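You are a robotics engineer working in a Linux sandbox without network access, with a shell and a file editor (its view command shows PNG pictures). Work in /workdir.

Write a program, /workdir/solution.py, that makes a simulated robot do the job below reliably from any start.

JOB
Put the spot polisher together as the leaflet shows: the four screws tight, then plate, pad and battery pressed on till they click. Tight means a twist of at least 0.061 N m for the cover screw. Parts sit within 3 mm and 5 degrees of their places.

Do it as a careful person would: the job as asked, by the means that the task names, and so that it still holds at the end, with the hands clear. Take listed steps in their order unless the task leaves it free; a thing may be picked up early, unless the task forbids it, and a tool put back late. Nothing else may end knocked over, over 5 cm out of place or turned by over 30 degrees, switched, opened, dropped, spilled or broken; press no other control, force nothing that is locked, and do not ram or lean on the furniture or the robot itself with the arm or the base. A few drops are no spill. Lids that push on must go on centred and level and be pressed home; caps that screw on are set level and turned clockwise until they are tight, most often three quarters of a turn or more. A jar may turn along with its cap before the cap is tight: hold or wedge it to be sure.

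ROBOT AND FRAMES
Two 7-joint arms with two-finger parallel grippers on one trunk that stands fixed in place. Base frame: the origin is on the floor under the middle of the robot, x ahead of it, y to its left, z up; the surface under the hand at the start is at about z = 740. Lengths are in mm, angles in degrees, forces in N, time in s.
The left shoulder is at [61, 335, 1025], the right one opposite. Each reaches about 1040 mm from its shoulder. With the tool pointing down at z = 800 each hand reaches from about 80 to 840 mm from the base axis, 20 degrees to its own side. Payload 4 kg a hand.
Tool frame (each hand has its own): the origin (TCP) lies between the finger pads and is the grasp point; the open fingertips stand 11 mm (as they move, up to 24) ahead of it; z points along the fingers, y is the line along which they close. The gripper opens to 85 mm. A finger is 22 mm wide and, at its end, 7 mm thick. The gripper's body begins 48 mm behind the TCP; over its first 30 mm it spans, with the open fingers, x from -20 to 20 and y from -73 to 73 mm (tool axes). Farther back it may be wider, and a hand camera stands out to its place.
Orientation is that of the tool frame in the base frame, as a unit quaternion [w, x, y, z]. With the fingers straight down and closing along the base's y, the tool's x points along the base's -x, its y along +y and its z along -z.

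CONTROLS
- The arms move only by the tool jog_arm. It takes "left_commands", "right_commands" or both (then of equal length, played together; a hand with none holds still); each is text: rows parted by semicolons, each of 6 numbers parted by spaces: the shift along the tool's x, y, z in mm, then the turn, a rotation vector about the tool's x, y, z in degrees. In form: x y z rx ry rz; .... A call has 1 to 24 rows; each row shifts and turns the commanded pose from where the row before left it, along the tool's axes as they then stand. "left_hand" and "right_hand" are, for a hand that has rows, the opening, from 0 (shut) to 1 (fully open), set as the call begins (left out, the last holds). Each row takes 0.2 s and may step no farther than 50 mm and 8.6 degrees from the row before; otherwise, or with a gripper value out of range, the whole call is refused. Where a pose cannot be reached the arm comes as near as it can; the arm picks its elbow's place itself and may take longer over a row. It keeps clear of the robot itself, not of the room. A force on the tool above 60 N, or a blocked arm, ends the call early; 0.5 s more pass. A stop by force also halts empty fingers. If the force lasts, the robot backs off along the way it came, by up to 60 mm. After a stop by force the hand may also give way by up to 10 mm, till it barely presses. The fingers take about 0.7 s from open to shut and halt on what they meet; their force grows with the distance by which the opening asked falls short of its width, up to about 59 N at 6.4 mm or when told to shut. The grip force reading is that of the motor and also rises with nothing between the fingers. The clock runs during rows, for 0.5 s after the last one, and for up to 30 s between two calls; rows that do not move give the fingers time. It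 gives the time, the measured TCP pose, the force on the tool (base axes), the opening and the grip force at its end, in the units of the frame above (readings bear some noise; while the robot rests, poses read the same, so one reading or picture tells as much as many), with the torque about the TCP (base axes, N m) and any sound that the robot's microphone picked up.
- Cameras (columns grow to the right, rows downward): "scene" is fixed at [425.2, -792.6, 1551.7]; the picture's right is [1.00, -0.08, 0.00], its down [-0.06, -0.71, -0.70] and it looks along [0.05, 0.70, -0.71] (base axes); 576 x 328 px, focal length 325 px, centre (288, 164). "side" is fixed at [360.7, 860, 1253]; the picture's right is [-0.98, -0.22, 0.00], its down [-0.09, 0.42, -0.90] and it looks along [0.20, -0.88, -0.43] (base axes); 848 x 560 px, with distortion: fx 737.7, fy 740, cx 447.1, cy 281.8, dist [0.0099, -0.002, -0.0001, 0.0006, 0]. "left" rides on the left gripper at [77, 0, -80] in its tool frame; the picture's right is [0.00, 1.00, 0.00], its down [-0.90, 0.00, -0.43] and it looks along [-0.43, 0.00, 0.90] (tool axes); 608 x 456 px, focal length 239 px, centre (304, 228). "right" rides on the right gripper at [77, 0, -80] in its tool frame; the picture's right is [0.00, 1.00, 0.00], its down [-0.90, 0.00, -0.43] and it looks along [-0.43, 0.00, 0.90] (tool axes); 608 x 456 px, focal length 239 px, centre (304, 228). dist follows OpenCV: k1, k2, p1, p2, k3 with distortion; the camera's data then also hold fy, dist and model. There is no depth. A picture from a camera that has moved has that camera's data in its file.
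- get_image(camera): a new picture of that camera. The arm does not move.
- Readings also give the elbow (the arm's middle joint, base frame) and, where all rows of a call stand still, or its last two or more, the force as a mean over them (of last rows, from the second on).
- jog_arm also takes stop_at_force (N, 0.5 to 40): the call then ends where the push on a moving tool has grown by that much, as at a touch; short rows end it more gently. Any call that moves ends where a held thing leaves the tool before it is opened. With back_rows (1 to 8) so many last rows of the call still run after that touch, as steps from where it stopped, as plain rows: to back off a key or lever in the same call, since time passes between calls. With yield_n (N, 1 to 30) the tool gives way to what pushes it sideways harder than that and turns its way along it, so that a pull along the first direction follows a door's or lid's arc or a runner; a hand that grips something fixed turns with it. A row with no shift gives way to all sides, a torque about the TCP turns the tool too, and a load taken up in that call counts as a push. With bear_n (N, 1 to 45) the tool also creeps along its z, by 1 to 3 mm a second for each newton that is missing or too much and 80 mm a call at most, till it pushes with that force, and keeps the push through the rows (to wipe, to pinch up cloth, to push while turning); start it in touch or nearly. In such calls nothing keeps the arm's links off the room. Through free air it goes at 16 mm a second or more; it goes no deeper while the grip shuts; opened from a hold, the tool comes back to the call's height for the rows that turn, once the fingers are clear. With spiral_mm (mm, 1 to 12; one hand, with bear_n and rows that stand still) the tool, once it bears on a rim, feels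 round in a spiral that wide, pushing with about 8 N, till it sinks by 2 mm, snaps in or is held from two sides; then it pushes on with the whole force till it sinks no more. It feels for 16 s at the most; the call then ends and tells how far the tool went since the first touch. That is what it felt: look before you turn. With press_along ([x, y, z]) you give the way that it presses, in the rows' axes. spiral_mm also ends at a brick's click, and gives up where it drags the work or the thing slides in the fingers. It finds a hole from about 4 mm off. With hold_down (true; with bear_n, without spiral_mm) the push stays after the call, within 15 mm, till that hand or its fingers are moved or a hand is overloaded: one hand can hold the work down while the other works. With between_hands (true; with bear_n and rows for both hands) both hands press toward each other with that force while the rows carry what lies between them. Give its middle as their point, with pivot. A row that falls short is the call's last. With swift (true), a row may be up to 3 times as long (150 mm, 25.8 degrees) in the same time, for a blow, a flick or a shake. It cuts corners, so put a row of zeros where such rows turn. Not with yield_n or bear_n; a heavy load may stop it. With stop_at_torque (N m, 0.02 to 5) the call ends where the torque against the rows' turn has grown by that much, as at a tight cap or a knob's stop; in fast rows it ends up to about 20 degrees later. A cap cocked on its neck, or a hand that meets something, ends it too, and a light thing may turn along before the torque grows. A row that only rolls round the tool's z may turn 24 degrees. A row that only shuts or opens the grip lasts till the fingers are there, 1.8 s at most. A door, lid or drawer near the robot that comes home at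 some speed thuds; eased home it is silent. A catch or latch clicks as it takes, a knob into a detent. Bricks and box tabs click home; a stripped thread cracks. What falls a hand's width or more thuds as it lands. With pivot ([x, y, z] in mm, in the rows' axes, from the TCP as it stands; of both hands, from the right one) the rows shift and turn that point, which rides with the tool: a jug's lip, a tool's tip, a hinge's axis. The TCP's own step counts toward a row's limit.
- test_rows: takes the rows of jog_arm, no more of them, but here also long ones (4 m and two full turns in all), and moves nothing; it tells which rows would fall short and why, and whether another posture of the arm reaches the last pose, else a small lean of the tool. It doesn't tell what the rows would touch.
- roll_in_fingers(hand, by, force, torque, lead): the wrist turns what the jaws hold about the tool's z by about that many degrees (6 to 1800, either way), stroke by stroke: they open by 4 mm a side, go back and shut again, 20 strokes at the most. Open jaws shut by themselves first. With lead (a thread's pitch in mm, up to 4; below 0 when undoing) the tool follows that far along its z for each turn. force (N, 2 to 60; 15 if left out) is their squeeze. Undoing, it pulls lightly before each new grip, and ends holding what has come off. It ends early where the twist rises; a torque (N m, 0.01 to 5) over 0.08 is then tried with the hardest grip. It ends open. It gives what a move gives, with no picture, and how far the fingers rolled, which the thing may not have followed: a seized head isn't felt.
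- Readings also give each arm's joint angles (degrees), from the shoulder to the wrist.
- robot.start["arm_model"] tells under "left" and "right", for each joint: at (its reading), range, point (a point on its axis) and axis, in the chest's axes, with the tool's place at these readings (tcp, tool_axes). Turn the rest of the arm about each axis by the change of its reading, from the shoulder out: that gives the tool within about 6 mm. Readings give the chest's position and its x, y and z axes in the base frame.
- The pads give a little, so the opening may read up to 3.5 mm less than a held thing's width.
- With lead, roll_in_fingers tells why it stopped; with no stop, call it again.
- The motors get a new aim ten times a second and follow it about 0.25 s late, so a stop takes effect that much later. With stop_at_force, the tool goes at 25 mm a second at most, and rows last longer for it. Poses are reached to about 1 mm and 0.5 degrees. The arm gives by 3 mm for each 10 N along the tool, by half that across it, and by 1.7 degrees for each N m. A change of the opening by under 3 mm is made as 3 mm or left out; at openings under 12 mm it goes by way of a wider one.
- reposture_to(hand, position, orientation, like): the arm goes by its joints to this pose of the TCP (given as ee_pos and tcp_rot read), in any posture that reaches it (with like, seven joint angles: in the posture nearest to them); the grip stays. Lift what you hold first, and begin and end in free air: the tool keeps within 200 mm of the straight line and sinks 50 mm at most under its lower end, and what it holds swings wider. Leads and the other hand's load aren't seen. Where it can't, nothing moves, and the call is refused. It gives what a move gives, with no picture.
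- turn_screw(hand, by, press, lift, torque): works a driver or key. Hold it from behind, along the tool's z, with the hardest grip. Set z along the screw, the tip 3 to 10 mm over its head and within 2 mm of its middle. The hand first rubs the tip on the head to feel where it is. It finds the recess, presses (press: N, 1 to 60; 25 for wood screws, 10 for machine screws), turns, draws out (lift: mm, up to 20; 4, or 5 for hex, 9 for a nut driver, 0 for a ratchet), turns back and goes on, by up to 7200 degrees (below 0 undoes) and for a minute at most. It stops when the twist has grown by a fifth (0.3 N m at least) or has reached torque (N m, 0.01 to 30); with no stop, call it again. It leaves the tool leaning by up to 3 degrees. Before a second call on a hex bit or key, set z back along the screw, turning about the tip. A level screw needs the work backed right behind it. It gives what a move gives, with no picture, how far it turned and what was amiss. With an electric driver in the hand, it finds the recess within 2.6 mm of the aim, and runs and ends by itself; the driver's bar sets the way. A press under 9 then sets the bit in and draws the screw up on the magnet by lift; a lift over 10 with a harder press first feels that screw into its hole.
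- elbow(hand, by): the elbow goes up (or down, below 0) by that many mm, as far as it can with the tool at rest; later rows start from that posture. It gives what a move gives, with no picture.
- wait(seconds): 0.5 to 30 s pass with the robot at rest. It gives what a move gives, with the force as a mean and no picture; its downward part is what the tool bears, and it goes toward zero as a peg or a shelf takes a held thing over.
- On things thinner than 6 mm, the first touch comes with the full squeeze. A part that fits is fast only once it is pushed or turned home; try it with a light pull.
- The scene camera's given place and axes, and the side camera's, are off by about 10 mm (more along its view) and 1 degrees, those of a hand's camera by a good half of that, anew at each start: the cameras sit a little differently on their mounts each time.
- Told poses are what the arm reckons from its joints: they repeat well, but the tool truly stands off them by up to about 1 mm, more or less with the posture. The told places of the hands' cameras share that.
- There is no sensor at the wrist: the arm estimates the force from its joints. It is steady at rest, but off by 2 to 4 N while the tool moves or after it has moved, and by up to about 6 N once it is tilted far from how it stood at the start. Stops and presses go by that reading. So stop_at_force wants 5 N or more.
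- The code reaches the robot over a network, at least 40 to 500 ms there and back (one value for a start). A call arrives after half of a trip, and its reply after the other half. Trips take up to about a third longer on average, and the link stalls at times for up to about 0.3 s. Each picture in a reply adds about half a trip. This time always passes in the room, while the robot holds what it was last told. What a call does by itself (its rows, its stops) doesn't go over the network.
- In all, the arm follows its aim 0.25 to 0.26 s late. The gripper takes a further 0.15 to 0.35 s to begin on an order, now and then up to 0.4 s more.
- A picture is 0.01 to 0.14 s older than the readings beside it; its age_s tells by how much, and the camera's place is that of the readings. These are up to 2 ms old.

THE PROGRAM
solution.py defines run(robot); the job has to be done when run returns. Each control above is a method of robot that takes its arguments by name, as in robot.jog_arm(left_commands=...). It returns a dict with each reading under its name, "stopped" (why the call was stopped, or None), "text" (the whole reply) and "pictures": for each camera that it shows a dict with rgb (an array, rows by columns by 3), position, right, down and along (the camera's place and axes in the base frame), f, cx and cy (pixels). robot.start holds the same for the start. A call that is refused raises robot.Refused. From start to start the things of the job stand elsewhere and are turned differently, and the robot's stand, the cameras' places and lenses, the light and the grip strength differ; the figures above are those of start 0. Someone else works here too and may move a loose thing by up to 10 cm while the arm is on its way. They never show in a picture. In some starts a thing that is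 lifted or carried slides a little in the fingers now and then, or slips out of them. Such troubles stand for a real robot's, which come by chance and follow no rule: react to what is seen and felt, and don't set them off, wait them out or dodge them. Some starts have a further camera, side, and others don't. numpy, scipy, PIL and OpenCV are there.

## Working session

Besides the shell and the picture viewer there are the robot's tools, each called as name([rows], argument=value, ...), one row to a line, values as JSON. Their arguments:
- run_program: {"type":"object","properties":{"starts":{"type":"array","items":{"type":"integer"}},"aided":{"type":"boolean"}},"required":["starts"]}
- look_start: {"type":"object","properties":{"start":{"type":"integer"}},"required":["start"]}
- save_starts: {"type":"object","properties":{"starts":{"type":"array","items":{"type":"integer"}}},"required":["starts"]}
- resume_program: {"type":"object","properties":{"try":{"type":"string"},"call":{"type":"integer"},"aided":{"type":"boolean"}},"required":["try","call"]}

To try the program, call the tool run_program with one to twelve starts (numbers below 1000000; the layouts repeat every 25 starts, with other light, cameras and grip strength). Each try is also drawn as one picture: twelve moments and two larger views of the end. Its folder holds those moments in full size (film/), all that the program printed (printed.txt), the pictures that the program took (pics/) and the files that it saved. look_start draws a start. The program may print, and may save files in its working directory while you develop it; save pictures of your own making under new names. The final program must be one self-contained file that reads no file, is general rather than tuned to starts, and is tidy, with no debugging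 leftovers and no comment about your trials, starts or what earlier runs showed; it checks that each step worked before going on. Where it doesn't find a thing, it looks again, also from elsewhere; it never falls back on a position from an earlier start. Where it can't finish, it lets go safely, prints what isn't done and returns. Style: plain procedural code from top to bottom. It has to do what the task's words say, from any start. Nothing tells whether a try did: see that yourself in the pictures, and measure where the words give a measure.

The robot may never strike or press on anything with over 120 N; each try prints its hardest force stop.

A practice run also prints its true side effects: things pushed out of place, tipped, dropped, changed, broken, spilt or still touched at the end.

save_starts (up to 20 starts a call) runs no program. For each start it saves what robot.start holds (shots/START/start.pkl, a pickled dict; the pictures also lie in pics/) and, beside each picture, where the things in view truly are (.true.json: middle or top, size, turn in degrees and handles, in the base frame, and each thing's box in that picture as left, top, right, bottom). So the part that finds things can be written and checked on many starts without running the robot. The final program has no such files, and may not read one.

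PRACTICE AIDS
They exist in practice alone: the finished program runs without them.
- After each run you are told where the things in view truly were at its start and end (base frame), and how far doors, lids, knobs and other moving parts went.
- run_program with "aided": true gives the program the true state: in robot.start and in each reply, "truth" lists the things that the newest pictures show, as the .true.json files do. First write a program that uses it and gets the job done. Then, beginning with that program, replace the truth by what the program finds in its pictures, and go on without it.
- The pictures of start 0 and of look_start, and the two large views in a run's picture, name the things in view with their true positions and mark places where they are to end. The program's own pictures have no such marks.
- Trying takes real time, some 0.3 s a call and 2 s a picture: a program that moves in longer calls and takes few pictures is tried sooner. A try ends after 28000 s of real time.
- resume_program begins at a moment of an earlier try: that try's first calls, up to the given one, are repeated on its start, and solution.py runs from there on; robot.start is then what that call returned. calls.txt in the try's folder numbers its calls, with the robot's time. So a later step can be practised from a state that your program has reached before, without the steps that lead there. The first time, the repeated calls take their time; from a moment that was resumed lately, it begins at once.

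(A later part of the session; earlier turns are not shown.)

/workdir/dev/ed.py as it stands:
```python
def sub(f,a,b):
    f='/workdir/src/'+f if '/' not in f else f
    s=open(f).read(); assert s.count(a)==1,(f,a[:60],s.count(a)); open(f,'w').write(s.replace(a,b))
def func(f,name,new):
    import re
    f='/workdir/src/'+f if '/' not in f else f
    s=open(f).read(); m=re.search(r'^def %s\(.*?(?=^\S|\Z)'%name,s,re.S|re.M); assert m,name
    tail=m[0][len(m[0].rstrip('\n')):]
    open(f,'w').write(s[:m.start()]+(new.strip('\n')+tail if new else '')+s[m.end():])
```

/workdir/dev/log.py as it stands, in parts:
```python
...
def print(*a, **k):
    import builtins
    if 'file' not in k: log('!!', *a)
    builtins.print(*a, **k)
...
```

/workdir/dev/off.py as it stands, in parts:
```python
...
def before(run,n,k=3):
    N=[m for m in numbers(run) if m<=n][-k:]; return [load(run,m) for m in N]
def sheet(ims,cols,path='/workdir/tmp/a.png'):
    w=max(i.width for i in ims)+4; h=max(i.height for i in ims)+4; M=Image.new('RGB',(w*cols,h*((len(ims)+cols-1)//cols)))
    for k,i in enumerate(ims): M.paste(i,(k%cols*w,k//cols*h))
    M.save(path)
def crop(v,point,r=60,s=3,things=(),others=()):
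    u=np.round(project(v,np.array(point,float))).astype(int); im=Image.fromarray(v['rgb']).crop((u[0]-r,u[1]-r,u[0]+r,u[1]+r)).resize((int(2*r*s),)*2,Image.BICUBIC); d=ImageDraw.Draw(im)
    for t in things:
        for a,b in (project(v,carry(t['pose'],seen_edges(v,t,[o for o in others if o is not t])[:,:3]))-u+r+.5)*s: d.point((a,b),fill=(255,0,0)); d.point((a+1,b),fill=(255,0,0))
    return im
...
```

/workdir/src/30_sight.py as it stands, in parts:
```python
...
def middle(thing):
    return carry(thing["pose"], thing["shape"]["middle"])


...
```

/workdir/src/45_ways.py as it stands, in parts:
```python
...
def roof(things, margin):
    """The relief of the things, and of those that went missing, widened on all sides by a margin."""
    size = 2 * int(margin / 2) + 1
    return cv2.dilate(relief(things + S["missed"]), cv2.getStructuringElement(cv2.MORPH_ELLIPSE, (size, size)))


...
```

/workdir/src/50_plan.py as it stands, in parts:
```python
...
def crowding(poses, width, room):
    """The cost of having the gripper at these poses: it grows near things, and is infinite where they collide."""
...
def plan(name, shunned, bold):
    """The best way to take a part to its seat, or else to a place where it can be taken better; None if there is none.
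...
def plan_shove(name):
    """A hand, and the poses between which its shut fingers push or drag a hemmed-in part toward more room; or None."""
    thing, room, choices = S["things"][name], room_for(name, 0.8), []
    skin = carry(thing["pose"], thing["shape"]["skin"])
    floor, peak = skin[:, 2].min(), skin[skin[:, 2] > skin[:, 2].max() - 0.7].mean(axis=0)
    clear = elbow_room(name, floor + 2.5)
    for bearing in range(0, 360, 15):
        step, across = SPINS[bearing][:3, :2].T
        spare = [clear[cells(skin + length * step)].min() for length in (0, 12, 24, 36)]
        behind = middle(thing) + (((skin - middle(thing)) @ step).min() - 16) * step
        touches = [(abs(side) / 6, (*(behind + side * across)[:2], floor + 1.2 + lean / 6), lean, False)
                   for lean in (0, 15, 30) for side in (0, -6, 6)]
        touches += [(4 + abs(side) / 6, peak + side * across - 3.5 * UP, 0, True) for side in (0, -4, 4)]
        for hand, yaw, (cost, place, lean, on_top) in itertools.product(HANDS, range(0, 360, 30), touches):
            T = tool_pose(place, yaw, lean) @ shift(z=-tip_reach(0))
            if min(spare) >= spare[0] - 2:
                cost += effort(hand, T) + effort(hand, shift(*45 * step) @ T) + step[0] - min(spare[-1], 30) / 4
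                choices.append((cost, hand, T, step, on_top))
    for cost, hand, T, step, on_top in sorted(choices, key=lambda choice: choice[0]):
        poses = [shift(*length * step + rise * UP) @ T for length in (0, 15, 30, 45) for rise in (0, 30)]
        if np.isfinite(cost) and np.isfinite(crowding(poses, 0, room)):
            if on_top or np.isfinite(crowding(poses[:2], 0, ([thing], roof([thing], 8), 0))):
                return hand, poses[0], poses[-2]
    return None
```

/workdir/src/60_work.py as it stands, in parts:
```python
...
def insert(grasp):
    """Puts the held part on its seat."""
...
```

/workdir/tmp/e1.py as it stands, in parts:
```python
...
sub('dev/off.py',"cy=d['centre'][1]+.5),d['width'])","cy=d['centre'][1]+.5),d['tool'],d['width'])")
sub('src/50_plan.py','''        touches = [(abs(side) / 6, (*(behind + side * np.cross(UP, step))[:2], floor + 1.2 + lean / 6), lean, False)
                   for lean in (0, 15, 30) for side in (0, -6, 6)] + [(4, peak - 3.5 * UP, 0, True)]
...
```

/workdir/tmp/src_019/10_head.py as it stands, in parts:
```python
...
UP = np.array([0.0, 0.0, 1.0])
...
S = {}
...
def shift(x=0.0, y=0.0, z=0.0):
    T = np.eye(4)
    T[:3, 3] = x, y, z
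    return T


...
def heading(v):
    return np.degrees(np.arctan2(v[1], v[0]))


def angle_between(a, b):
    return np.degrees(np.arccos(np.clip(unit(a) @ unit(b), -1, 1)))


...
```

```bash
cd /workdir; cat src/60_work.py; cat dev/log.py dev/build.py
```

```text
# ---------------------------------------------------------------- taking and placing

TOUCH = 9.0
ADVANCE = 0.8 / 3


def withdraw(hand, width=None):
    """Opens the fingers if asked, and backs the hand out along them."""
    if width is not None:
        S["held"] = None
        stay(hand, width)
    move(hand, [S["aim"][hand] @ shift(z=-BACK_OFF)], 12, rests=2)
    resync(hand, where(hand))


def take(grasp):
    name, hand = grasp["name"], grasp["hand"]
    thing = S["things"][name]
    travel(hand, thing["pose"] @ grasp["hold"] @ shift(z=-BACK_OFF), grasp["opening"])
    view, others = look(hand), all_but(name)
    adjust([(view, thing)], [(thing, [0.8, 0.8, 0.2, 0.2, 0.2, 1.5])], others, (3, 2, 1.5))
    backdrop(view, others)
    evidence = max(merit([view], thing["shape"], thing["pose"]), clarity([view], thing, others))
    if evidence < POOR and len(seen_edges(view, thing, others)) > 30:
        raise Trouble("the %s is no longer where it was" % name)
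    T = thing["pose"] @ grasp["hold"]
    move(hand, [T @ shift(z=-20), T], 10, rests=2, stop_at_force=TOUCH)
    short = carry(inv(T), S["aim"][hand][:3, 3])
    if norm(short) > 2:
        withdraw(hand)
        raise Trouble("the fingers met something on their way to the %s" % name)
    stay(hand, thing["shape"].get("soft", 0))
    if not (opening(hand) > 3 if "rough" in grasp else -3.5 < opening(hand) - grasp["width"] < 2 + 3 * ("soft" in thing["shape"])):
        withdraw(hand, grasp["opening"])
        raise Trouble("the fingers did not close on the %s as they should" % name)
    S["held"] = dict(hand=hand, name=name, hold=grasp["hold"] @ shift(short[0], 0, short[2]), width=opening(hand))
    arrive(hand, move(hand, [shift(z=25) @ S["aim"][hand]], 8, rests=1))
    resync(hand, where(hand))


def hover(goal):
    """Brings the held part over its goal, just clear of what is there. Gives the height."""
    hand, name, hold = (S["held"][key] for key in ("hand", "name", "hold"))
    points = np.vstack([gripper(round(opening(hand)))["skin"], carry(inv(hold), shape_of(name)["skin"])])
    rise = max(12.0, rise_needed(goal @ hold, points, roof(all_but(name), 8)) - 3)
    travel(hand, shift(z=rise) @ goal @ hold)
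    return rise


def check_hold():
    """Finds from a picture how the hand stands to the polisher, and how the part sits in the fingers."""
    hand, name, hold = (S["held"][key] for key in ("hand", "name", "hold"))
    view, shape, others, fits = look(hand), shape_of(name), all_but(name), []
    if "soft" in shape:
        return
    for twist in range(-12, 13, 4) if shape["turns"] == 4 else [0]:
        thing = dict(shape=shape, pose=view["tool"] @ inv(hold) @ turn(z=twist),
                     grip=view["tool"] @ shift(z=tip_reach(opening(hand)) - 5))
        adjust([(view, thing)], [(thing, [0.6, 0.2, 0.4, 0.3, 1, 2])], others, (3, 2, 1.5, 1.5))
        fits.append((clarity([view], thing, others) - abs(twist) / 200, thing["pose"]))
    S["held"]["hold"] = inv(max(fits, key=lambda fit: fit[0])[1]) @ view["tool"]


def lower(goal, rise, further):
    """Lowers the held part to its goal till it touches. Gives how far above the goal it stays."""
    hand, T = S["held"]["hand"], goal @ S["held"]["hold"]
    move(hand, [shift(z=rise - 5) @ T, shift(z=-further) @ T], 10, rests=2, stop_at_force=TOUCH)
    return where(hand)[2, 3] - T[2, 3]


def approach(hand, T, width):
    """Brings the empty fingers just above a pose. Gives the force that the arm reads there, in free air."""
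    travel(hand, shift(z=20) @ T, width)
    look(hand)
    return np.array(move(hand, [shift(z=4) @ T], rests=3)[hand + "_mean force"])


def bear_down(hand, T, zero, depth, hardest=52):
    """Pushes straight down from T, harder and harder, till something clicks. Gives the aims on the way."""
    trail = [T, shift(z=-2) @ T]
    while not S["clicked"] and len(trail) < 30:
        reply = jog(hand, trail[-1:] * 3)
        force, astray = reply[hand + "_mean force"] - zero, (where(hand) - T)[:3, 3]
        if reply["stopped"]:
            return [S["aim"][hand]]
        if force[2] > hardest or astray[2] < -depth:
            return trail
        trail.append(shift(*0.12 * force[:2] - 0.6 * astray[:2], -3 if force[2] < hardest - 10 else -1.5) @ trail[-1])
    return trail[:-1]


def peck(goal, rise):
    """Tries a screw's tip on the spots round its hole, without dragging it. Gives whether it went in."""
    hand, T = S["held"]["hand"], goal @ S["held"]["hold"]
    entered = T[2, 3] - goal[2, 3] + S["things"]["cover"]["pose"][2, 3] + 1.5
    for spot in (0, 0), (1.4, 0), (-1.4, 0), (0, 1.3), (0, -1.3), (2.6, 0), (-2.6, 0):
        aim = shift(*carry(turn(z=heading(T[:3, 0])), (*spot, 0))) @ T
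        move(hand, [shift(z=rise - 4) @ aim])
        move(hand, [aim], 1.5, rests=2, stop_at_force=TOUCH)
        if where(hand)[2, 3] < entered:
            return True
        arrive(hand, move(hand, [shift(z=rise) @ aim], 10, rests=2))
        look(hand)
    return False


def ease(goal, rise, may_feel):
    """Lowers a part onto its seat, feeling round for it if it catches. Gives whether it got there."""
    hand, shape, T = S["held"]["hand"], shape_of(S["held"]["name"]), goal @ S["held"]["hold"]
    zero = np.array(S["reading"][hand + "_force"])
    high = lower(goal, rise, 0 if "drops" in shape else 2)
    if high > 1.3 and may_feel and "soft" not in shape:
        stay(hand, rows=3, bear_n=8, spiral_mm=3, press_along=(-T[2, :3]).tolist())
        high = where(hand)[2, 3] - T[2, 3] - 0.5
    if high > 1.3 and not S["clicked"] and "soft" not in shape:
        arrive(hand, move(hand, [shift(z=rise) @ T], 10, rests=2))
        resync(hand, where(hand))
        return False
    if "tippy" in shape:
        bear_down(hand, T, zero, shape["click"] + 2)
        move(hand, [shift(z=where(hand)[2, 3] - T[2, 3] + 1) @ T], 8, rests=1)
    return True


def insert(grasp):
    """Puts the held part on its seat."""
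    name, hand, goal = grasp["name"], grasp["hand"], grasp["goal"]
    shape = shape_of(name)
    for may_feel in [False] if name in SCREWS else ["click" not in shape, True]:
        rise = hover(goal)
        check_hold()
        T = goal @ S["held"]["hold"]
        if not np.isfinite(strain(hand, T)) or apart(T, goal @ grasp["hold"])[1] > 15:
            break
        if peck(goal, rise) if name in SCREWS else ease(goal, rise, may_feel):
            sunk = goal[2, 3] - seats(name)[0][2, 3] + S["clicked"] * shape.get("click", 0)
            S["things"][name].update(pose=shift(z=-sunk) @ goal, placed=True)
            return
    raise Trouble("the %s does not go onto its seat" % name)


def set_down(goal, width):
    hand, name = S["held"]["hand"], S["held"]["name"]
    lower(goal, hover(goal), 1)
    S["things"][name]["pose"] = goal
    withdraw(hand, width)


def unload():
    """Puts down, at a clear spot, a part that could not be seated."""
    if S["held"]:
        hand, name, hold, width = (S["held"][key] for key in ("hand", "name", "hold", "width"))
        span = max(width, shape_of(name)["grips"][0]["width"] * ("soft" in shape_of(name)))
        choices = stagings(name, hold, [(spot, np.zeros(12)) for spot in free_spots(name)])
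        choices = [(cost + rise, shift(z=rise) @ P) for cost, P in choices for rise in (0, 2, 6)]
        end = cheapest(hand, dict(span=span, width=width), hold, choices, room_for(name))
        if not np.isfinite(end["cost"]):
            raise Lost("there is nowhere to put the %s down" % name)
        set_down(end["goal"], end["release"])


def shove(hand, start, end):
    travel(hand, shift(z=25) @ start, 0)
    look(hand)
    move(hand, [start], 10, rests=2, stop_at_force=TOUCH)
    if where(hand)[2, 3] < start[2, 3] + 4:
        move(hand, [end], 10, stop_at_force=1.5 * TOUCH)
    move(hand, [shift(z=30) @ S["aim"][hand]], 10, rests=2)
    resync(hand, where(hand))


# ---------------------------------------------------------------- the steps of the job

def seated(name):
    """Whether a part was seen on its seat. If so, its pose is set to that."""
    thing, shape = S["things"][name], shape_of(name)
    for P in seats(name):
        P = min((P @ turn(z=360 * k / shape["turns"]) for k in range(shape["turns"])), key=lambda Q: apart(Q, thing["pose"])[1])
        across = norm((middle(thing) - carry(P, shape["middle"]))[:2])
        above = carry(thing["pose"], shape["skin"])[:, 2].max() - P[2, 3] - shape["size"][2]
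        sinks = shape.get("click", 0) + shape.get("thread", 0)
        if across < 2.2 and -2 - sinks < above < 1.8 and tilt(thing) < 6 and (shape["turns"] > 1 or apart(P, thing["pose"])[1] < 3.5):
            thing["pose"] = P
            return True
    return False


def mount(name, shunned):
    """Looks at a part and, unless it is seated, does the next thing that brings it there."""
    locate(name)
    if seated(name):
        return True
    grasp = plan(name, shunned, False)
    push = plan_shove(name) if not grasp and len(shunned) % 4 < 3 else None
    if push:
        shunned.append((None, push[1]))
        shove(*push)
        return False
    grasp = grasp or plan(name, shunned, True)
    if not grasp:
        shunned.append((None, DOWN))
        raise Trouble("there is no way to get at the %s" % name)
    shunned.append((grasp["hand"], S["things"][name]["pose"] @ grasp["hold"]))
    S["clicked"] = False
    take(grasp)
    if grasp["final"]:
        insert(grasp)
        withdraw(grasp["hand"], grasp["release"])
    else:
        shunned.clear()
        set_down(grasp["goal"], grasp["release"])
    return False


def stroke(name, height, aside):
    """A hand and its poses for a third of a turn clockwise about a screw, at a height above the cover's underside."""
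    place = np.r_[S["things"][name]["pose"][:2, 3], S["things"]["cover"]["pose"][2, 3] + height]
    inward, choices = heading(S["things"]["body"]["pose"][:3, 3] - place), []
    for hand, (facing, side) in itertools.product(HANDS, ((0, -aside), (180, aside))):
        arc = [tool_pose(place, inward + facing + angle) @ shift(x=side) for angle in range(60, -61, -20)]
        choices.append((max(strain(hand, T) for T in arc) - 0.3 * (hand in S["busy"]), hand, arc))
    return min(choices, key=lambda choice: choice[0])[1:]


def twirl(name, strokes):
    """Turns a screw by the sides of its head. Gives the force of the grip for each stroke that kept it."""
    hand, arc = stroke(name, 6.7 + tip_reach(8), 6)
    travel(hand, shift(z=25) @ arc[3], 14)
    look(hand)
    reply = move(hand, [shift(z=15) @ arc[3], arc[3]], 10, stop_at_force=TOUCH)
    if reply["stopped"] and where(hand)[2, 3] > arc[3][2, 3] + 1.5:
        withdraw(hand)
        raise Trouble("the fingers met something on their way to %s" % name)
    jog(hand, arc[2::-1], swift=True)
    grips = []
    while len(grips) < strokes and not jog(hand, [S["aim"][hand], *arc[1:]], 0, swift=True)["stopped"] and opening(hand) > 6:
        grips.append(S["reading"][hand + "_grip_force"])
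        if jog(hand, [S["aim"][hand], *arc[-2::-1]], 13, swift=True)["stopped"]:
            break
        if apart(where(hand), S["aim"][hand])[0] > 1.2:
            resync(hand, where(hand))
            move(hand, arc[:1])
    withdraw(hand, 13)
    return grips


def wring(name):
    """Twists a screw with the shut fingertips bearing on its head, which needs no strong grip."""
    hand, arc = stroke(name, 11 + tip_reach(0), 0)
    load = bear_down(hand, arc[0], approach(hand, arc[0], 0), 3, 44)[-1] @ inv(arc[0])
    for _ in range(3):
        arrive(hand, move(hand, [load @ arc[0], load @ arc[-1], shift(z=4) @ arc[-1], shift(z=4) @ arc[0]], 8))
    withdraw(hand)


def thread_left(name):
    """How far a screw's head still stands above the cover."""
    thing, others = S["things"][name], all_but(name)
    views = look_around(carry(thing["pose"], [(0, 0, 24)]), name)
    for view in views:
        backdrop(view, others)
    home = thing["pose"].copy()
    home[2, 3] = S["things"]["body"]["pose"][2, 3] + thing["shape"]["seat"][2, 3] - thing["shape"]["thread"]
    poses = np.array([shift(z=rise) @ home for rise in np.arange(-0.5, 8, 0.5)])
    thing["pose"] = poses[np.argmax(glance(views, thing["shape"], poses, 0.5))]
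    adjust([(view, thing) for view in views], [(thing, [0.3, 0.3, 1, 0, 0, 0])], others, (2, 1.5, 1.5))
    return thing["pose"][2, 3] - home[2, 3]


def run_down(name, rounds):
    """Turns a screw in till its head is seen to lie on the cover. One that the fingers miss is put in anew."""
    if rounds and not rounds[-1] and not mount(name, []):
        return False
    height = thread_left(name) if rounds and rounds[-1] else shape_of(name)["thread"]
    if height > 0.5:
        rounds.append(twirl(name, round(height / ADVANCE) + 1))
    return height <= 0.5


def tighten(name, grips):
    """Twists a screw that is down till the fingers have slid round its head for two turns.

    They slide at about 0.003 N m for each newton of their grip, or of their push on the head."""
    grips += twirl(name, 6 - len(grips))
    if len(grips) == 6 and min(grips[3:]) < 44:
        wring(name)
    return len(grips) == 6


def press(name, shunned):
    """Presses a seated part down with the fingertips, harder and harder, till it clicks."""
    if S["clicked"]:
        return mount(name, shunned) and S["clicked"]
    if shunned and not mount(name, shunned):
        return False
    thing = S["things"][name]
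    width, top = thing["shape"]["press"]
    place = carry(thing["pose"], (0, 0, top + tip_reach(width)))
    hand, T = min(((hand, tool_pose(place, yaw)) for hand in HANDS for yaw in range(-90, 91, 30)), key=lambda choice: strain(*choice))
    trail = bear_down(hand, T, approach(hand, T, width), thing["shape"]["click"] + 6)
    move(hand, [*trail[::-2], shift(z=25) @ T], rests=2)
    resync(hand, where(hand))
    shunned.append((hand, T))
    return False


def persist(step, name, tries):
    """Repeats a step till it has checked out."""
    notes = []
    for _ in range(tries):
        try:
            unload()
            if step(name, notes):
                return
        except Trouble as trouble:
            print("%s; trying again" % trouble)
    raise Lost("the work on the %s does not check out" % name)


def look_over(_, views):
    S["things"].clear()
    views += survey(950 - 3 * len(views) % 40, 5 * len(views) % 50)
    calibrate(S["first views"] + views)
    take_stock(S["first views"] + views, EASIEST_FIRST)
    return True


def begin(robot):
    S.clear()
    S.update(robot=robot, reading=dict(robot.start), rng=np.random.default_rng(0), table=740.0, things={}, missed=[],
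             held=None, clicked=False, busy=set(HANDS), offset={hand: np.zeros(3) for hand in HANDS},
             shoulder={hand: np.array([61.0, 335.0 * SIDE[hand], 1025.0]) for hand in HANDS})
    pictures = robot.start["pictures"]
    S["aim"] = {hand: where(hand) for hand in HANDS}
    S["lens"] = {hand: dict(pose=inv(where(hand) @ MOUNT) @ told_pose(pictures[hand])) for hand in HANDS}
    S["first views"] = [develop(hand, pictures[hand], where(hand), opening(hand)) for hand in HANDS]


def finish():
    """Leaves nothing in the fingers and both hands clear of the work."""
    for _ in range(3):
        try:
            unload()
            for hand in HANDS:
                travel(hand, PARKING[hand], 85)
            return
        except (Trouble, Lost) as trouble:
            print(trouble)


STEPS = [(look_over, "table", 3), *((mount, name, 14) for name in ("red bearing", "spindle", "cover", *SCREWS)),
         *((step, name, 10) for step in (run_down, tighten) for name in SCREWS),
         *((mount, name, 14) for name in ("blue bearing", "spacer", "counterweight", "shroud")),
         *((step, name, tries) for name in ("plate", "pad", "battery") for step, tries in ((mount, 14), (press, 8)))]


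def run(robot):
    begin(robot)
    for number, step in enumerate(STEPS):
        try:
            persist(*step)
        except Lost as reason:
            print("Stopped: %s. Not done: %s." % (reason, ", ".join("%s %s" % (s.__name__, name) for s, name, _ in STEPS[number:])))
            break
    else:
        print("The spot polisher is assembled.")
    finish()


# ================================================================ development logging
import pickle, os, time, traceback
np.set_printoptions(precision=1, suppress=True, linewidth=200)
D = dict(n=0, clock=0, truth=[], t0=time.time(), views=[], last={})
TRUE = {'red bearing': 'small red bearing', 'spindle': 'spindle gear', 'cover': 'gear cover', 'blue bearing': 'large blue bearing', 'spacer': 'spindle spacer',
        'counterweight': 'brass counterweight', 'shroud': 'head shroud', 'plate': 'backing plate', 'pad': 'spot pad', 'battery': 'slim battery pack'}
def log(*a): print('%4d %4.0f %4.0f' % (D['n'], D['clock'], time.time() - D['t0']), *a, file=open('log.txt', 'a'))
class Proxy:
    def __init__(self, robot): self.robot, self.start, self.Refused = robot, robot.start, robot.Refused
    def __getattr__(self, name):
        def f(**args):
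            r = getattr(self.robot, name)(**args); D['n'] += 1; D['clock'] = r.get('clock', D['clock']); D['last'] = r
            if name == 'get_image' and D['clock'] > D.get('deadline', 1e9): D['deadline'] = 1e9; raise Lost('dev timeout')
            if r.get('truth') is not None and name == 'get_image': D['truth'] = r['truth']
            if name == 'jog_arm':
                h = 'left' if 'left_commands' in args else 'right'; rows = np.array([x.split() for x in args[h + '_commands'].split(';')], float)
                print(D['n'], h, len(rows), rows.sum(0), {k: v for k, v in args.items() if 'commands' not in k}, 'aim0', S['aim'][h][:3, 3], '->', S['offset'][h] + r[h + '_ee_pos'], 'F', r[h + '_force'], 'w', r[h + '_grip_width'], r[h + '_grip_force'],
                      'J', np.round(r[h + '_joint angles']), (r['stopped'] or '')[:70], file=open('jogs.txt', 'a'))
            if name == 'reposture_to': log('      REPOSTURE', args['hand'], r['stopped'])
            if r.get('heard'): log('      heard', r['heard'])
            if r.get('stopped') and 'stop_at_force' not in args: log('      STOP', r['stopped'][:150])
            if 'out of reach' in r['text']: log('      REACH')
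            if 'spiral_mm' in args: log('      spiral:', [l for l in r['text'].split('\n') if not l.startswith(('left', 'right', 'chest', 'clock', 'truth'))][:3])
            return r
        return f
def box_middle(thing):
    p = carry(thing['pose'], thing['shape']['skin']); return (p.min(0) + p.max(0)) / 2
def versus(name, thing):
    c = box_middle(thing); T = [t for t in D['truth'] if t['name'] == TRUE.get(name, 'cover screw')]
    s = '%s tilt %.1f hd %.0f yaw %.1f' % (c, tilt(thing), heading(thing['pose'][:3, 2]), heading(thing['pose'][:3, 0]))
    if T:
        t = min(T, key=lambda t: norm(np.array(t['centre']) - c)); s += ' | err %s true tilt %s yaw %s' % (c - t['centre'], t['tilt'], t['yaw'])
    return s
def after(fn):
    def deco(hook):
        old = globals()[fn]
        def new(*a, **k):
            t = time.time(); r = old(*a, **k); D['dt'] = time.time() - t; hook(r, *a, **k); return r
        new.__name__ = fn; globals()[fn] = new
        for i, s in enumerate(STEPS):
            if s[0] is old: STEPS[i] = (new, *s[1:])
    return deco
def state():
    return dict({k: S[k] for k in ('table', 'clicked', 'held', 'busy', 'offset', 'lens', 'aim', 'reading')},
                things={k: t['pose'] for k, t in S['things'].items()}, call=D['n'])
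@after('look')
def _(v, hand): pickle.dump(dict(state(), hand=hand, width=v['width'], pose=v['pose'], tool=v['tool'], f=v['f'], centre=v['centre'], truth=D['truth']), open('v%04d.pkl' % D['n'], 'wb'))
@after('take_stock')
def _(r, views, names, least=0):
    log('stock', 'table %.1f' % S['table'], 'H', S['things']['body']['pose'][:3, 3], 'missing', [n for n in names if n not in S['things']],
        ' '.join('%.2f' % S['things'][n]['merit'] for n in names if n in S['things']), '%.0fs' % D['dt'])
@after('recognise')
def _(r, name, views, known): log('  seen', name, '%d views' % len(views), r and 'merit %.2f %s' % (r['merit'], versus(name, r)), '%.0fs' % D['dt'])
@after('seated')
def _(r, name): r and log('  SEATED', name)
@after('plan')
def _(p, name, shunned, bold):
    if not p: return log('  no plan')
    x = S['things'][name]; G = p['hold']; c = carry(inv(G), [0, 0, 20.5] if name in SCREWS else x['shape']['middle'])
    log('  plan %s%s w%.0f pitch%.0f lean%.0f x%.1f d%.1f o%.0f/%.0f c%.1f' % (p['hand'], '' if p['final'] else ' CLAMP' if 'rough' in p else ' STAGE', p['width'], np.degrees(np.arctan2(G[2, 0], -G[2, 2])),
        angle_between((x['pose'] @ G)[:3, 2], -UP), c[0], tip_reach(p['width']) - c[2], p['opening'], p['release'], p['cost']), p['goal'][:3, 3], '%.0fs' % D['dt'])
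@after('shove')
def _(r, hand, a, b): log('  shoved', hand, a[:3, 3], b[:3, 3], S['aim'][hand][:3, 3])
@after('merit')
def _(r, *a): D['merit'] = r
@after('take')
def _(r, g): log('  took merit %.2f' % D['merit'], 'w', opening(g['hand']), 'g', S['reading'][g['hand'] + '_grip_force'], 'short', (inv(g['hold']) @ S['held']['hold'])[:3, 3], 'offset', S['offset'][g['hand']])
_check_hold = check_hold
def check_hold():
    old = S['held']['hold']
    try: _check_hold()
    finally:
        h = S['held']; d = inv(h['hold']) @ old; x = dict(shape=shape_of(h['name']), pose=S['aim'][h['hand']] @ inv(h['hold'])); m = carry(inv(old), x['shape']['middle'])
        log('  hold', 'slid', carry(d, m) - m, rotvec(d), 'w', opening(h['hand']), 'g', S['reading'][h['hand'] + '_grip_force'], 'offset', S['offset'][h['hand']], versus(h['name'], x))
@after('lower')
def _(r, goal, rise, further):
    h = S['held']['hand']; log('  lower from %.0f high %.1f' % (rise, r), (where(h) - goal @ S['held']['hold'])[:2, 3], 'F', D['last'][h + '_force'], (D['last']['stopped'] or '')[:50])
@after('peck')
def _(r, goal, rise): log('  pecked', r)
@after('move')
def _(r, hand, targets, stride=45, *a, **k):
    if stride == 1.5: log('   peck high %.1f' % (where(hand) - targets[0])[2, 3], targets[0][:3, 3], (where(hand) - targets[0])[:2, 3], 'F', r[hand + '_force'], 'w', opening(hand), 'STOPF' * bool(r['stopped']))
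@after('thread_left')
def _(r, name): log('  thread left %.2f' % r, versus(name, S['things'][name]))
@after('twirl')
def _(r, name, n): look(min(S['busy'])); log('  twirled', len(r), 'of', n, 'grips', r and (min(r), max(r)), truth_yaw(name))
@after('wring')
def _(r, name): look(min(S['busy'])); log('  wrung', truth_yaw(name))
def truth_yaw(name):
    return [t['yaw'] for t in D['truth'] if t['name'] == 'cover screw' and norm((t['centre'] - middle(S['things'][name]))[:2]) < 5]
@after('jog')
def _(r, hand, poses, *a, **k):
    if any(f.name == 'bear_down' for f in traceback.extract_stack()[-4:-2]):
        log('    press aim', S['aim'][hand][:3, 3], 'at', where(hand)[:3, 3], 'F', r.get(hand + '_mean force'))
def print(*a, **k):
    import builtins
    if 'file' not in k: log('!!', *a)
    builtins.print(*a, **k)
_persist = persist
def persist(step, name, tries):
    log('==', step.__name__, name); pickle.dump(dict(state(), left=len(STEPS) - [s[:2] for s in STEPS].index((step, name))), open('s%04d.pkl' % D['n'], 'wb'))
    D['deadline'] = D['clock'] + (LIMIT if D['clock'] else 1e9); _persist(step, name, tries); D['deadline'] = 1e9
_run, _begin = run, begin
def begin(robot):
    if not RESUME: return _begin(robot)
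    d = pickle.load(open('/workdir/runs/' + RESUME, 'rb'))
    S.update(d, missed=[], robot=robot, rng=np.random.default_rng(0), shoulder={h: np.array([61.0, 335.0 * SIDE[h], 1025.0]) for h in HANDS},
             things={k: dict(shape=shape_of(k), pose=p) for k, p in d['things'].items()})
    D['n'] = d['call']; line = [l for l in open('/workdir/runs/' + RESUME.split('/')[0] + '/log.txt') if ' == ' in l and int(l.split()[0]) == d['call']][-1]
    del STEPS[:['%s %s' % (s[0].__name__, s[1]) for s in STEPS].index(line.split(' == ')[1].strip())]
    if UNTIL: del STEPS[[s[1] for s in STEPS].index(UNTIL):]
def run(robot):
    if UNTIL and not RESUME: del STEPS[[s[1] for s in STEPS].index(UNTIL):]
    if SKIP: STEPS[:] = [s for s in STEPS if s[0].__name__ not in SKIP and s[1].replace(' ', '') not in SKIP]
    try: _run(Proxy(robot))
    except Exception: log(traceback.format_exc()); raise
# usage: build.py [final] | [resume=RUN/sNNNN.pkl] [until=NAME] [extra dev files]
import sys,glob
a=dict(x.split('=') for x in sys.argv[1:] if '=' in x)
parts=sorted(glob.glob('/workdir/src/*.py'))+([] if 'final' in sys.argv else ['/workdir/dev/log.py'])+['/workdir/'+x for x in sys.argv[1:] if x.endswith('.py')]
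s=''.join(open(p).read() for p in parts)
if 'final' not in sys.argv: s+='\nRESUME,UNTIL,LIMIT,SKIP=%r,%r,%s,%r\n'%(a.get('resume'),a.get('until'),a.get('limit',400),a.get('skip','').split(','))
compile(s,'solution.py','exec'); open('/workdir/solution.py','w').write(s)
```

```bash
cd /workdir; cat dev/off.py; cat dev/lg.py; python3 dev/lg.py 027_start103 280 420 | grep -v "hold slid\|took\|press aim" | cut -c1-220 | head -50
```

```text
import sys,glob,pickle,time,os
sys.path.insert(0,'/workdir/dev')
from PIL import Image, ImageDraw
for _p in sorted(glob.glob('/workdir/src/*.py')): exec(compile(open(_p).read(),_p,'exec'))
from an import montage
np.set_printoptions(precision=2,suppress=True,linewidth=170)
NAMES={'small red bearing':'red bearing','spindle gear':'spindle','gear cover':'cover','cover screw':'screw','large blue bearing':'blue bearing','spindle spacer':'spacer','brass counterweight':'counterweight','head shroud':'shroud','backing plate':'plate','spot pad':'pad','slim battery pack':'battery'}
def reset():
    S.clear(); M=shift(77,0,-80); M[:3,:3]=np.array([[0,1,0],[-0.9026,0,-0.4305],[-0.4305,0,0.9026]]).T
    S.update(offset={h:np.zeros(3) for h in HANDS},clicked=False,missed=[],bias={h:np.zeros(3) for h in HANDS},lens={h:dict(pose=np.eye(4)) for h in HANDS},things={},table=740.,rng=np.random.default_rng(0),shoulder={h:np.array([61,335.*SIDE[h],1025]) for h in HANDS})
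def mk(o):
    p=dict(o['pic'])
    if p['rgb'].ndim<3: p['rgb']=cv2.imdecode(p['rgb'],1)
    v=develop(o['hand'],p,o['tool'],o['width']); v['rgb']=p['rgb']; v['truth']=o.get('truth'); v['read']=o['tool']; return v
def lviews(run,name):
    O=pickle.load(open(f'/workdir/runs/{run}/{name}.pkl','rb'))
    if name=='survey':
        for o in O[:2]: S['bias'][o['hand']]=(told_pose(o['pic'])@inv(MOUNT))[:3,3]-o['tool'][:3,3]
    return [mk(o) for o in O]
def truth(start):
    out={}
    for f in glob.glob(f'/workdir/shots/{start%25}/pics/*.true.json'):
        import json
        j=json.load(open(f))
        for t in (j if isinstance(j,list) else j.get('things',j)): out[(t['name'],tuple(t['centre']))]=t
    return list(out.values())
def overlay(v,things,s=3,crop=None,pad=10,others=(),size=450):
    U=[project(v,carry(t['pose'],seen_edges(v,t,[o for o in others if o is not t])[:,:3])) for t in things]
    u=np.vstack(U)
    if len(u)==0: return Image.new('RGB',(10,10))
    if crop is None: lo=np.floor(u.min(0)-pad).astype(int);hi=np.ceil(u.max(0)+pad).astype(int)
    else: lo,hi=np.array(crop[:2]),np.array(crop[2:])
    s=min(s,size/max(hi-lo))
    im=Image.fromarray(v['rgb']).crop((*lo,*hi));im=im.resize((int(im.width*s),int(im.height*s)),Image.BICUBIC);d=ImageDraw.Draw(im)
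    for a,b in (u-lo+.5)*s: d.point((a,b),fill=(255,0,0)); d.point((a+1,b),fill=(0,255,0)); d.point((a,b+1),fill=(0,255,255))
    return im

RUNS=['008_start%d'%k for k in (0,1,4,5,6,7,9,14,17,18,20,22)]
def truths(V):
    out={}
    for v in V:
        for t in v['truth'] or []: out[(t['name'],)+tuple(np.round(np.array(t['centre'])/ (1 if t['name']=='cover screw' else 1e4)))]=t
    return list(out.values())
def true_fixture(T):
    H=np.array([t['centre'] for t in T if t['name']=='tee hex key'][0])+[-25,435,0]; H[2]=740
    return {k:dict(shape=SHAPES[k],pose=shift(*H+d)) for k,d in (('body',[0,0,0]),('key stand',[0,-390,0]),('block',[130,-350,0]))}
def mid(t): return carry(t['pose'],t['shape']['middle'])
def tilt(t): return angle_between(t['pose'][:3,2],UP)
def restore(run):
    reset(); V=lviews(run,'survey'); d=pickle.load(open(f'/workdir/tmp/{run}.pkl','rb'))
    for h in HANDS: S['lens'][h]['pose']=d['lens'][h]
    for v,p in zip(V,d['views']): v['pose']=p
    S['table']=d['table']; S['things']={k:dict(shape=shape_of(k),pose=p) for k,p in d['things'].items()}
    return V
def best_views(V,x,n=2):
    sc=[len(seen_edges(v,x,[t for t in S['things'].values() if t is not x]))/norm(camera(v)[:3,3]-mid(x))**2 for v in V]
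    return [V[i] for i in np.argsort(sc)[::-1][:n]]
def load(run,n,state=True):
    d=pickle.load(open(f'/workdir/runs/{run}/v{n:04d}.pkl','rb'))
    if state:
        reset(); S.update({k:d[k] for k in ('table','held','offset','lens','aim','reading','busy')}); S['things']={k:dict(shape=shape_of(k),pose=p) for k,p in d['things'].items()}
    fs=sorted((f for f in glob.glob(f'/workdir/runs/{run}/pics/*.png') if '/000_' not in f),key=lambda f:int(os.path.basename(f).split('_')[0]))
    k=len(fs)-len(numbers(run)); f=fs[(k if k>2 else 0)+numbers(run).index(n)]; assert d['hand'] in f[-10:]
    rgb=np.array(Image.open(f).convert('RGB')); P=d['pose']
    v=develop(d['hand'],dict(rgb=rgb,position=P[:3,3],right=P[:3,0],down=P[:3,1],along=P[:3,2],f=d['f'],cx=d['centre'][0]+.5,cy=d['centre'][1]+.5),d['tool'],d['width'])
    v['pose']=P; v['tool']=v['gripper']['pose']=d['tool']; v['rgb']=rgb; v['truth']=d['truth']; v['n']=n; v['held']=d['held']; v['things']=d['things']
    return v
def numbers(run): return sorted(int(f[-8:-4]) for f in glob.glob(f'/workdir/runs/{run}/v[0-9]*.pkl'))
def before(run,n,k=3):
    N=[m for m in numbers(run) if m<=n][-k:]; return [load(run,m) for m in N]
def sheet(ims,cols,path='/workdir/tmp/a.png'):
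    w=max(i.width for i in ims)+4; h=max(i.height for i in ims)+4; M=Image.new('RGB',(w*cols,h*((len(ims)+cols-1)//cols)))
    for k,i in enumerate(ims): M.paste(i,(k%cols*w,k//cols*h))
    M.save(path)
def crop(v,point,r=60,s=3,things=(),others=()):
    u=np.round(project(v,np.array(point,float))).astype(int); im=Image.fromarray(v['rgb']).crop((u[0]-r,u[1]-r,u[0]+r,u[1]+r)).resize((int(2*r*s),)*2,Image.BICUBIC); d=ImageDraw.Draw(im)
    for t in things:
        for a,b in (project(v,carry(t['pose'],seen_edges(v,t,[o for o in others if o is not t])[:,:3]))-u+r+.5)*s: d.point((a,b),fill=(255,0,0)); d.point((a+1,b),fill=(255,0,0))
    return im
PICOFF=2
import sys,re
run=sys.argv[1]; lo=int(sys.argv[2]) if len(sys.argv)>2 else 0; hi=int(sys.argv[3]) if len(sys.argv)>3 else 1e9
for l in open(f'/workdir/runs/{run}/log.txt'):
    m=re.match(r'\s*(\d+)\s+(\d+)\s+(\d+) (.*)',l)
    if not m: print(l.rstrip()[:200]); continue
    if not lo<=int(m[1])<=hi or 'STOP stopped in row 3' in l and 'sank' in l or 'SEATED' in l: continue
    s=re.sub(r' +',' ',m[4]).replace('[ ','[').replace(' ]',']').replace(' views merit','v').replace('true tilt','T').replace(' tilt',' t')
    s=re.sub(r"spiral: \['the \w+ tool went since the first touch: (.*?)', 'stopped in row \d+ \(\w+ hand\): (.{25}).*",r'spiral \1 \2',s)
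    s=re.sub(r'stopped in row.*force.*','STOPF',s); s=re.sub(r' hd \S+','',s)
    print(m[1],m[2],s[:190])
280 660  seen screw 4 3v 0.64 [605.4 -256.8 744.9] t 84.0 yaw 161.0 | err [-0.6 1.2 1.9] T 84 yaw 63.0 1s
280 660  no plan
286 697  shoved right [633.3 -251.5 765.7] [588.3 -251.5 765.7] [588.3 -251.7 795.6]
296 714  seen screw 4 3v 0.49 [583.4 -261. 744.9] t 84.0 yaw 179.9 | err [-0.6 -0. 1.9] T 83 yaw 67.0 2s
304 728  seen screw 4 3v 0.51 [583.4 -260.9 744.9] t 84.0 yaw 94.2 | err [-0.6 0.1 1.9] T 83 yaw 67.0 2s
304 728  no plan
304 728  plan right CLAMP w24 pitch-9 lean0 x-7.2 d3.2 o44/36 c17.9 [445.9 40.2 743.5] 24s
311 770 !! the fingers did not close on the screw 4 as they should; trying again
321 788  seen screw 4 3v 0.57 [594.6 -260.8 745.1] t 84.0 yaw 109.7 | err [-0.4 0.2 2.1] T 83 yaw 67.0 1s
321 788  no plan
321 788  plan right CLAMP w24 pitch21 lean0 x7.4 d3.4 o44/36 c18.7 [445.3 60.1 743.5] 21s
326 826 !! the fingers met something on their way to the screw 4; trying again
333 838  seen screw 4 3v 0.63 [594.4 -260.5 745.] t 84.0 yaw 2.1 | err [-0.6 0.5 2.] T 83 yaw 67.0 1s
333 838  no plan
333 838  plan right CLAMP w24 pitch-10 lean0 x-7.2 d3.3 o44/36 c19.4 [445.9 40.2 743.5] 22s
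340 880 !! the fingers did not close on the screw 4 as they should; trying again
349 895  seen screw 4 3v 0.59 [606.6 -260.2 745.] t 84.0 yaw 108.7 | err [-0.4 -0.2 2.] T 83 yaw 68.0 1s
349 895  no plan
349 895  plan right CLAMP w24 pitch12 lean0 x7.2 d3.3 o44/36 c19.8 [445.5 60. 743.5] 17s
356 938  STOP stopped in row 13 (right hand): the held thing left the tool; the commanded pose is now the measured one
356 938 !! the screw 4 slipped out; trying again
365 954  seen screw 4 3v 0.67 [455.2 69.8 744.7] t 84.0 yaw -120.1 | err [-0.8 0.8 1.7] T 84 yaw -20.0 1s
373 965  seen screw 4 3v 0.74 [454.8 69.8 744.2] t 84.0 yaw -120.1 | err [-1.2 0.8 1.2] T 84 yaw -20.0 1s
373 965  plan left w8 pitch-30 lean54 x-8.5 d3.0 o28/20 c6.8 [552.8 13.2 800.6] 1s
383 993  lower from 18 high 0.1 [0.1 -0.2] F [0.8, -0.7, -1.1] 
391 1007  seen screw 4 3v 0.52 [553. 13.3 807.2] t 0.8 yaw -120.0 | err [0. 0.3 0.2] T 0 yaw -163.0 2s
391 1007 == mount blue bearing
400 1024  seen blue bearing 3v 0.73 [644. 140.4 747.2] t 0.0 yaw -94.3 | err [-1. 0.4 0.2] T 0 yaw -42.0 2s
400 1024  plan left w22 pitch0 lean0 x0.0 d0.4 o42/34 c3.0 [579.8 40.2 821.6] 3s
409 1045  lower from 52 high -0.5 [0.2 0.2] F [-1.8, -0.2, -0.4] 
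419 1060  seen blue bearing 3v 0.58 [580.4 39.9 825.3] t 2.8 yaw -120.0 | err [0.4 -0.1 0.3] T 0 yaw -65.0 1s
419 1060 == mount spacer
```

```bash
cd /workdir; cat > tmp/t1.py <<'E'
exec(open('dev/off.py').read())
V=before('027_start103',304,3)
x=S['things']['screw 4']; print(middle(x), x['pose'][:3,2], S['things']['body']['pose'][:3,3], S['things']['key stand']['pose'][:3,3], S['things']['block']['pose'][:3,3])
sheet([crop(v,middle(x),110,2) for v in V],3)
E
python3 tmp/t1.py
```

```text
[ 583.52 -260.86  744.01] [-0.99 -0.02  0.1 ] [579.8   40.23 740.63] [ 579.72 -349.93  740.59] [ 709.67 -309.85  740.56]
```

View /workdir/tmp/a.png

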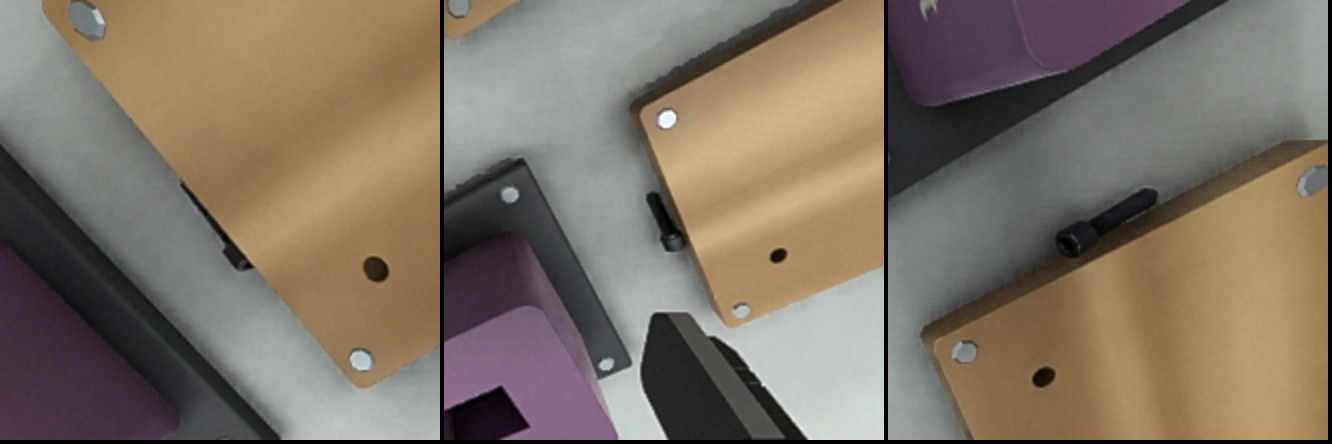

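```bash
cd /workdir; python3 - <<'E'
import sys; sys.path.insert(0,'dev')
from ed import *
f='src/50_plan.py'
sub(f,"for lean in (0, 15, 30) for side in (0, -6, 6)]","for lean in (0, 15, 30) for side in (0, -5, 5, -9, 9)]")
sub(f,"""    for cost, hand, T, step, on_top in sorted(choices, key=lambda choice: choice[0]):
        poses = [shift(*length * step + rise * UP) @ T for length in (0, 15, 30, 45) for rise in (0, 30)]
        if np.isfinite(cost) and np.isfinite(crowding(poses, 0, room)):
            if on_top or np.isfinite(crowding(poses[:2], 0, ([thing], roof([thing], 8), 0))):
                return hand, poses[0], poses[-2]
""","""    alone = [thing], roof([thing], 8)
    for cost, hand, T, step, on_top in sorted(choices, key=lambda choice: choice[0]):
        poses = [shift(*length * step + rise * UP) @ T for length in (0, 15, 30, 45) for rise in (0, 30)]
        if np.isfinite(cost) and np.isfinite(crowding(poses, 0, room)) and np.isinf(crowding(poses[::2], 0, (*alone, -1.5))):
            if on_top or np.isfinite(crowding(poses[:2], 0, (*alone, 0))):
                return hand, poses[0], poses[-2]
""")
E
cat > tmp/t1.py <<'E'
exec(open('dev/off.py').read())
for n in 280,304,321,349:
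    V=before('027_start103',n+ (0 if n==280 else 0),1)
    if n==280: V=before('027_start103',286,1)
    t=time.time(); r=plan_shove('screw 4'); x=S['things']['screw 4']
    print(n,middle(x),r and (r[0],r[1][:3,3],r[2][:3,3],heading(r[1][:3,0]),angle_between(r[1][:3,2],-UP)),time.time()-t)
x['pose']=shift(-60)@x['pose']
for k in range(3):
    t=time.time(); r=plan_shove('screw 4'); p=plan('screw 4',[],False); print(middle(x),r and (r[0],r[1][:3,3],r[2][:3,3]),p and (p['cost'],p['final']),time.time()-t)
    x['pose']=shift(-20)@x['pose']
E
python3 tmp/t1.py
```

```text
280 [ 605.75 -257.54  744.06] ('right', array([ 633.31, -252.54,  765.67]), array([ 588.31, -252.54,  765.67]), np.float64(-7.016709298534876e-15), np.float64(0.0036237034220402906)) 5.319753646850586
304 [ 583.52 -260.86  744.01] ('right', array([ 611.2 , -251.86,  765.64]), array([ 566.2 , -251.86,  765.64]), np.float64(-7.016709298534876e-15), np.float64(0.0036237034220402906)) 6.002177476882935
321 [ 583.15 -260.68  744.04] ('right', array([ 610.84, -251.68,  765.65]), array([ 565.84, -251.68,  765.65]), np.float64(-7.016709298534876e-15), np.float64(0.0036237034220402906)) 6.1162941455841064
349 [ 594.31 -260.39  744.19] ('right', array([ 622.  , -251.39,  765.79]), array([ 577.  , -251.39,  765.79]), np.float64(-7.016709298534876e-15), np.float64(0.0036237034220402906)) 6.121526002883911
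[ 534.31 -260.39  744.19] ('right', array([ 562.  , -251.39,  765.79]), array([ 517.  , -251.39,  765.79])) (np.float64(13.429688333516284), False) 28.46560025215149
[ 514.31 -260.39  744.19] ('left', array([ 532.47, -243.69,  767.48]), array([ 493.5 , -266.19,  767.48])) (np.float64(6.275536292320817), True) 4.030010938644409
[ 494.31 -260.39  744.19] ('left', array([ 516.61, -257.28,  767.48]), array([ 471.61, -257.28,  767.48])) (np.float64(6.682879533378469), True) 3.5980441570281982
```

```bash
cd /workdir; python3 dev/build.py skip=tighten,run_down limit=900 "until=blue bearing"; tail -2 solution.py
```

```text
RESUME,UNTIL,LIMIT,SKIP=None,'blue bearing',900,['tighten', 'run_down']
```

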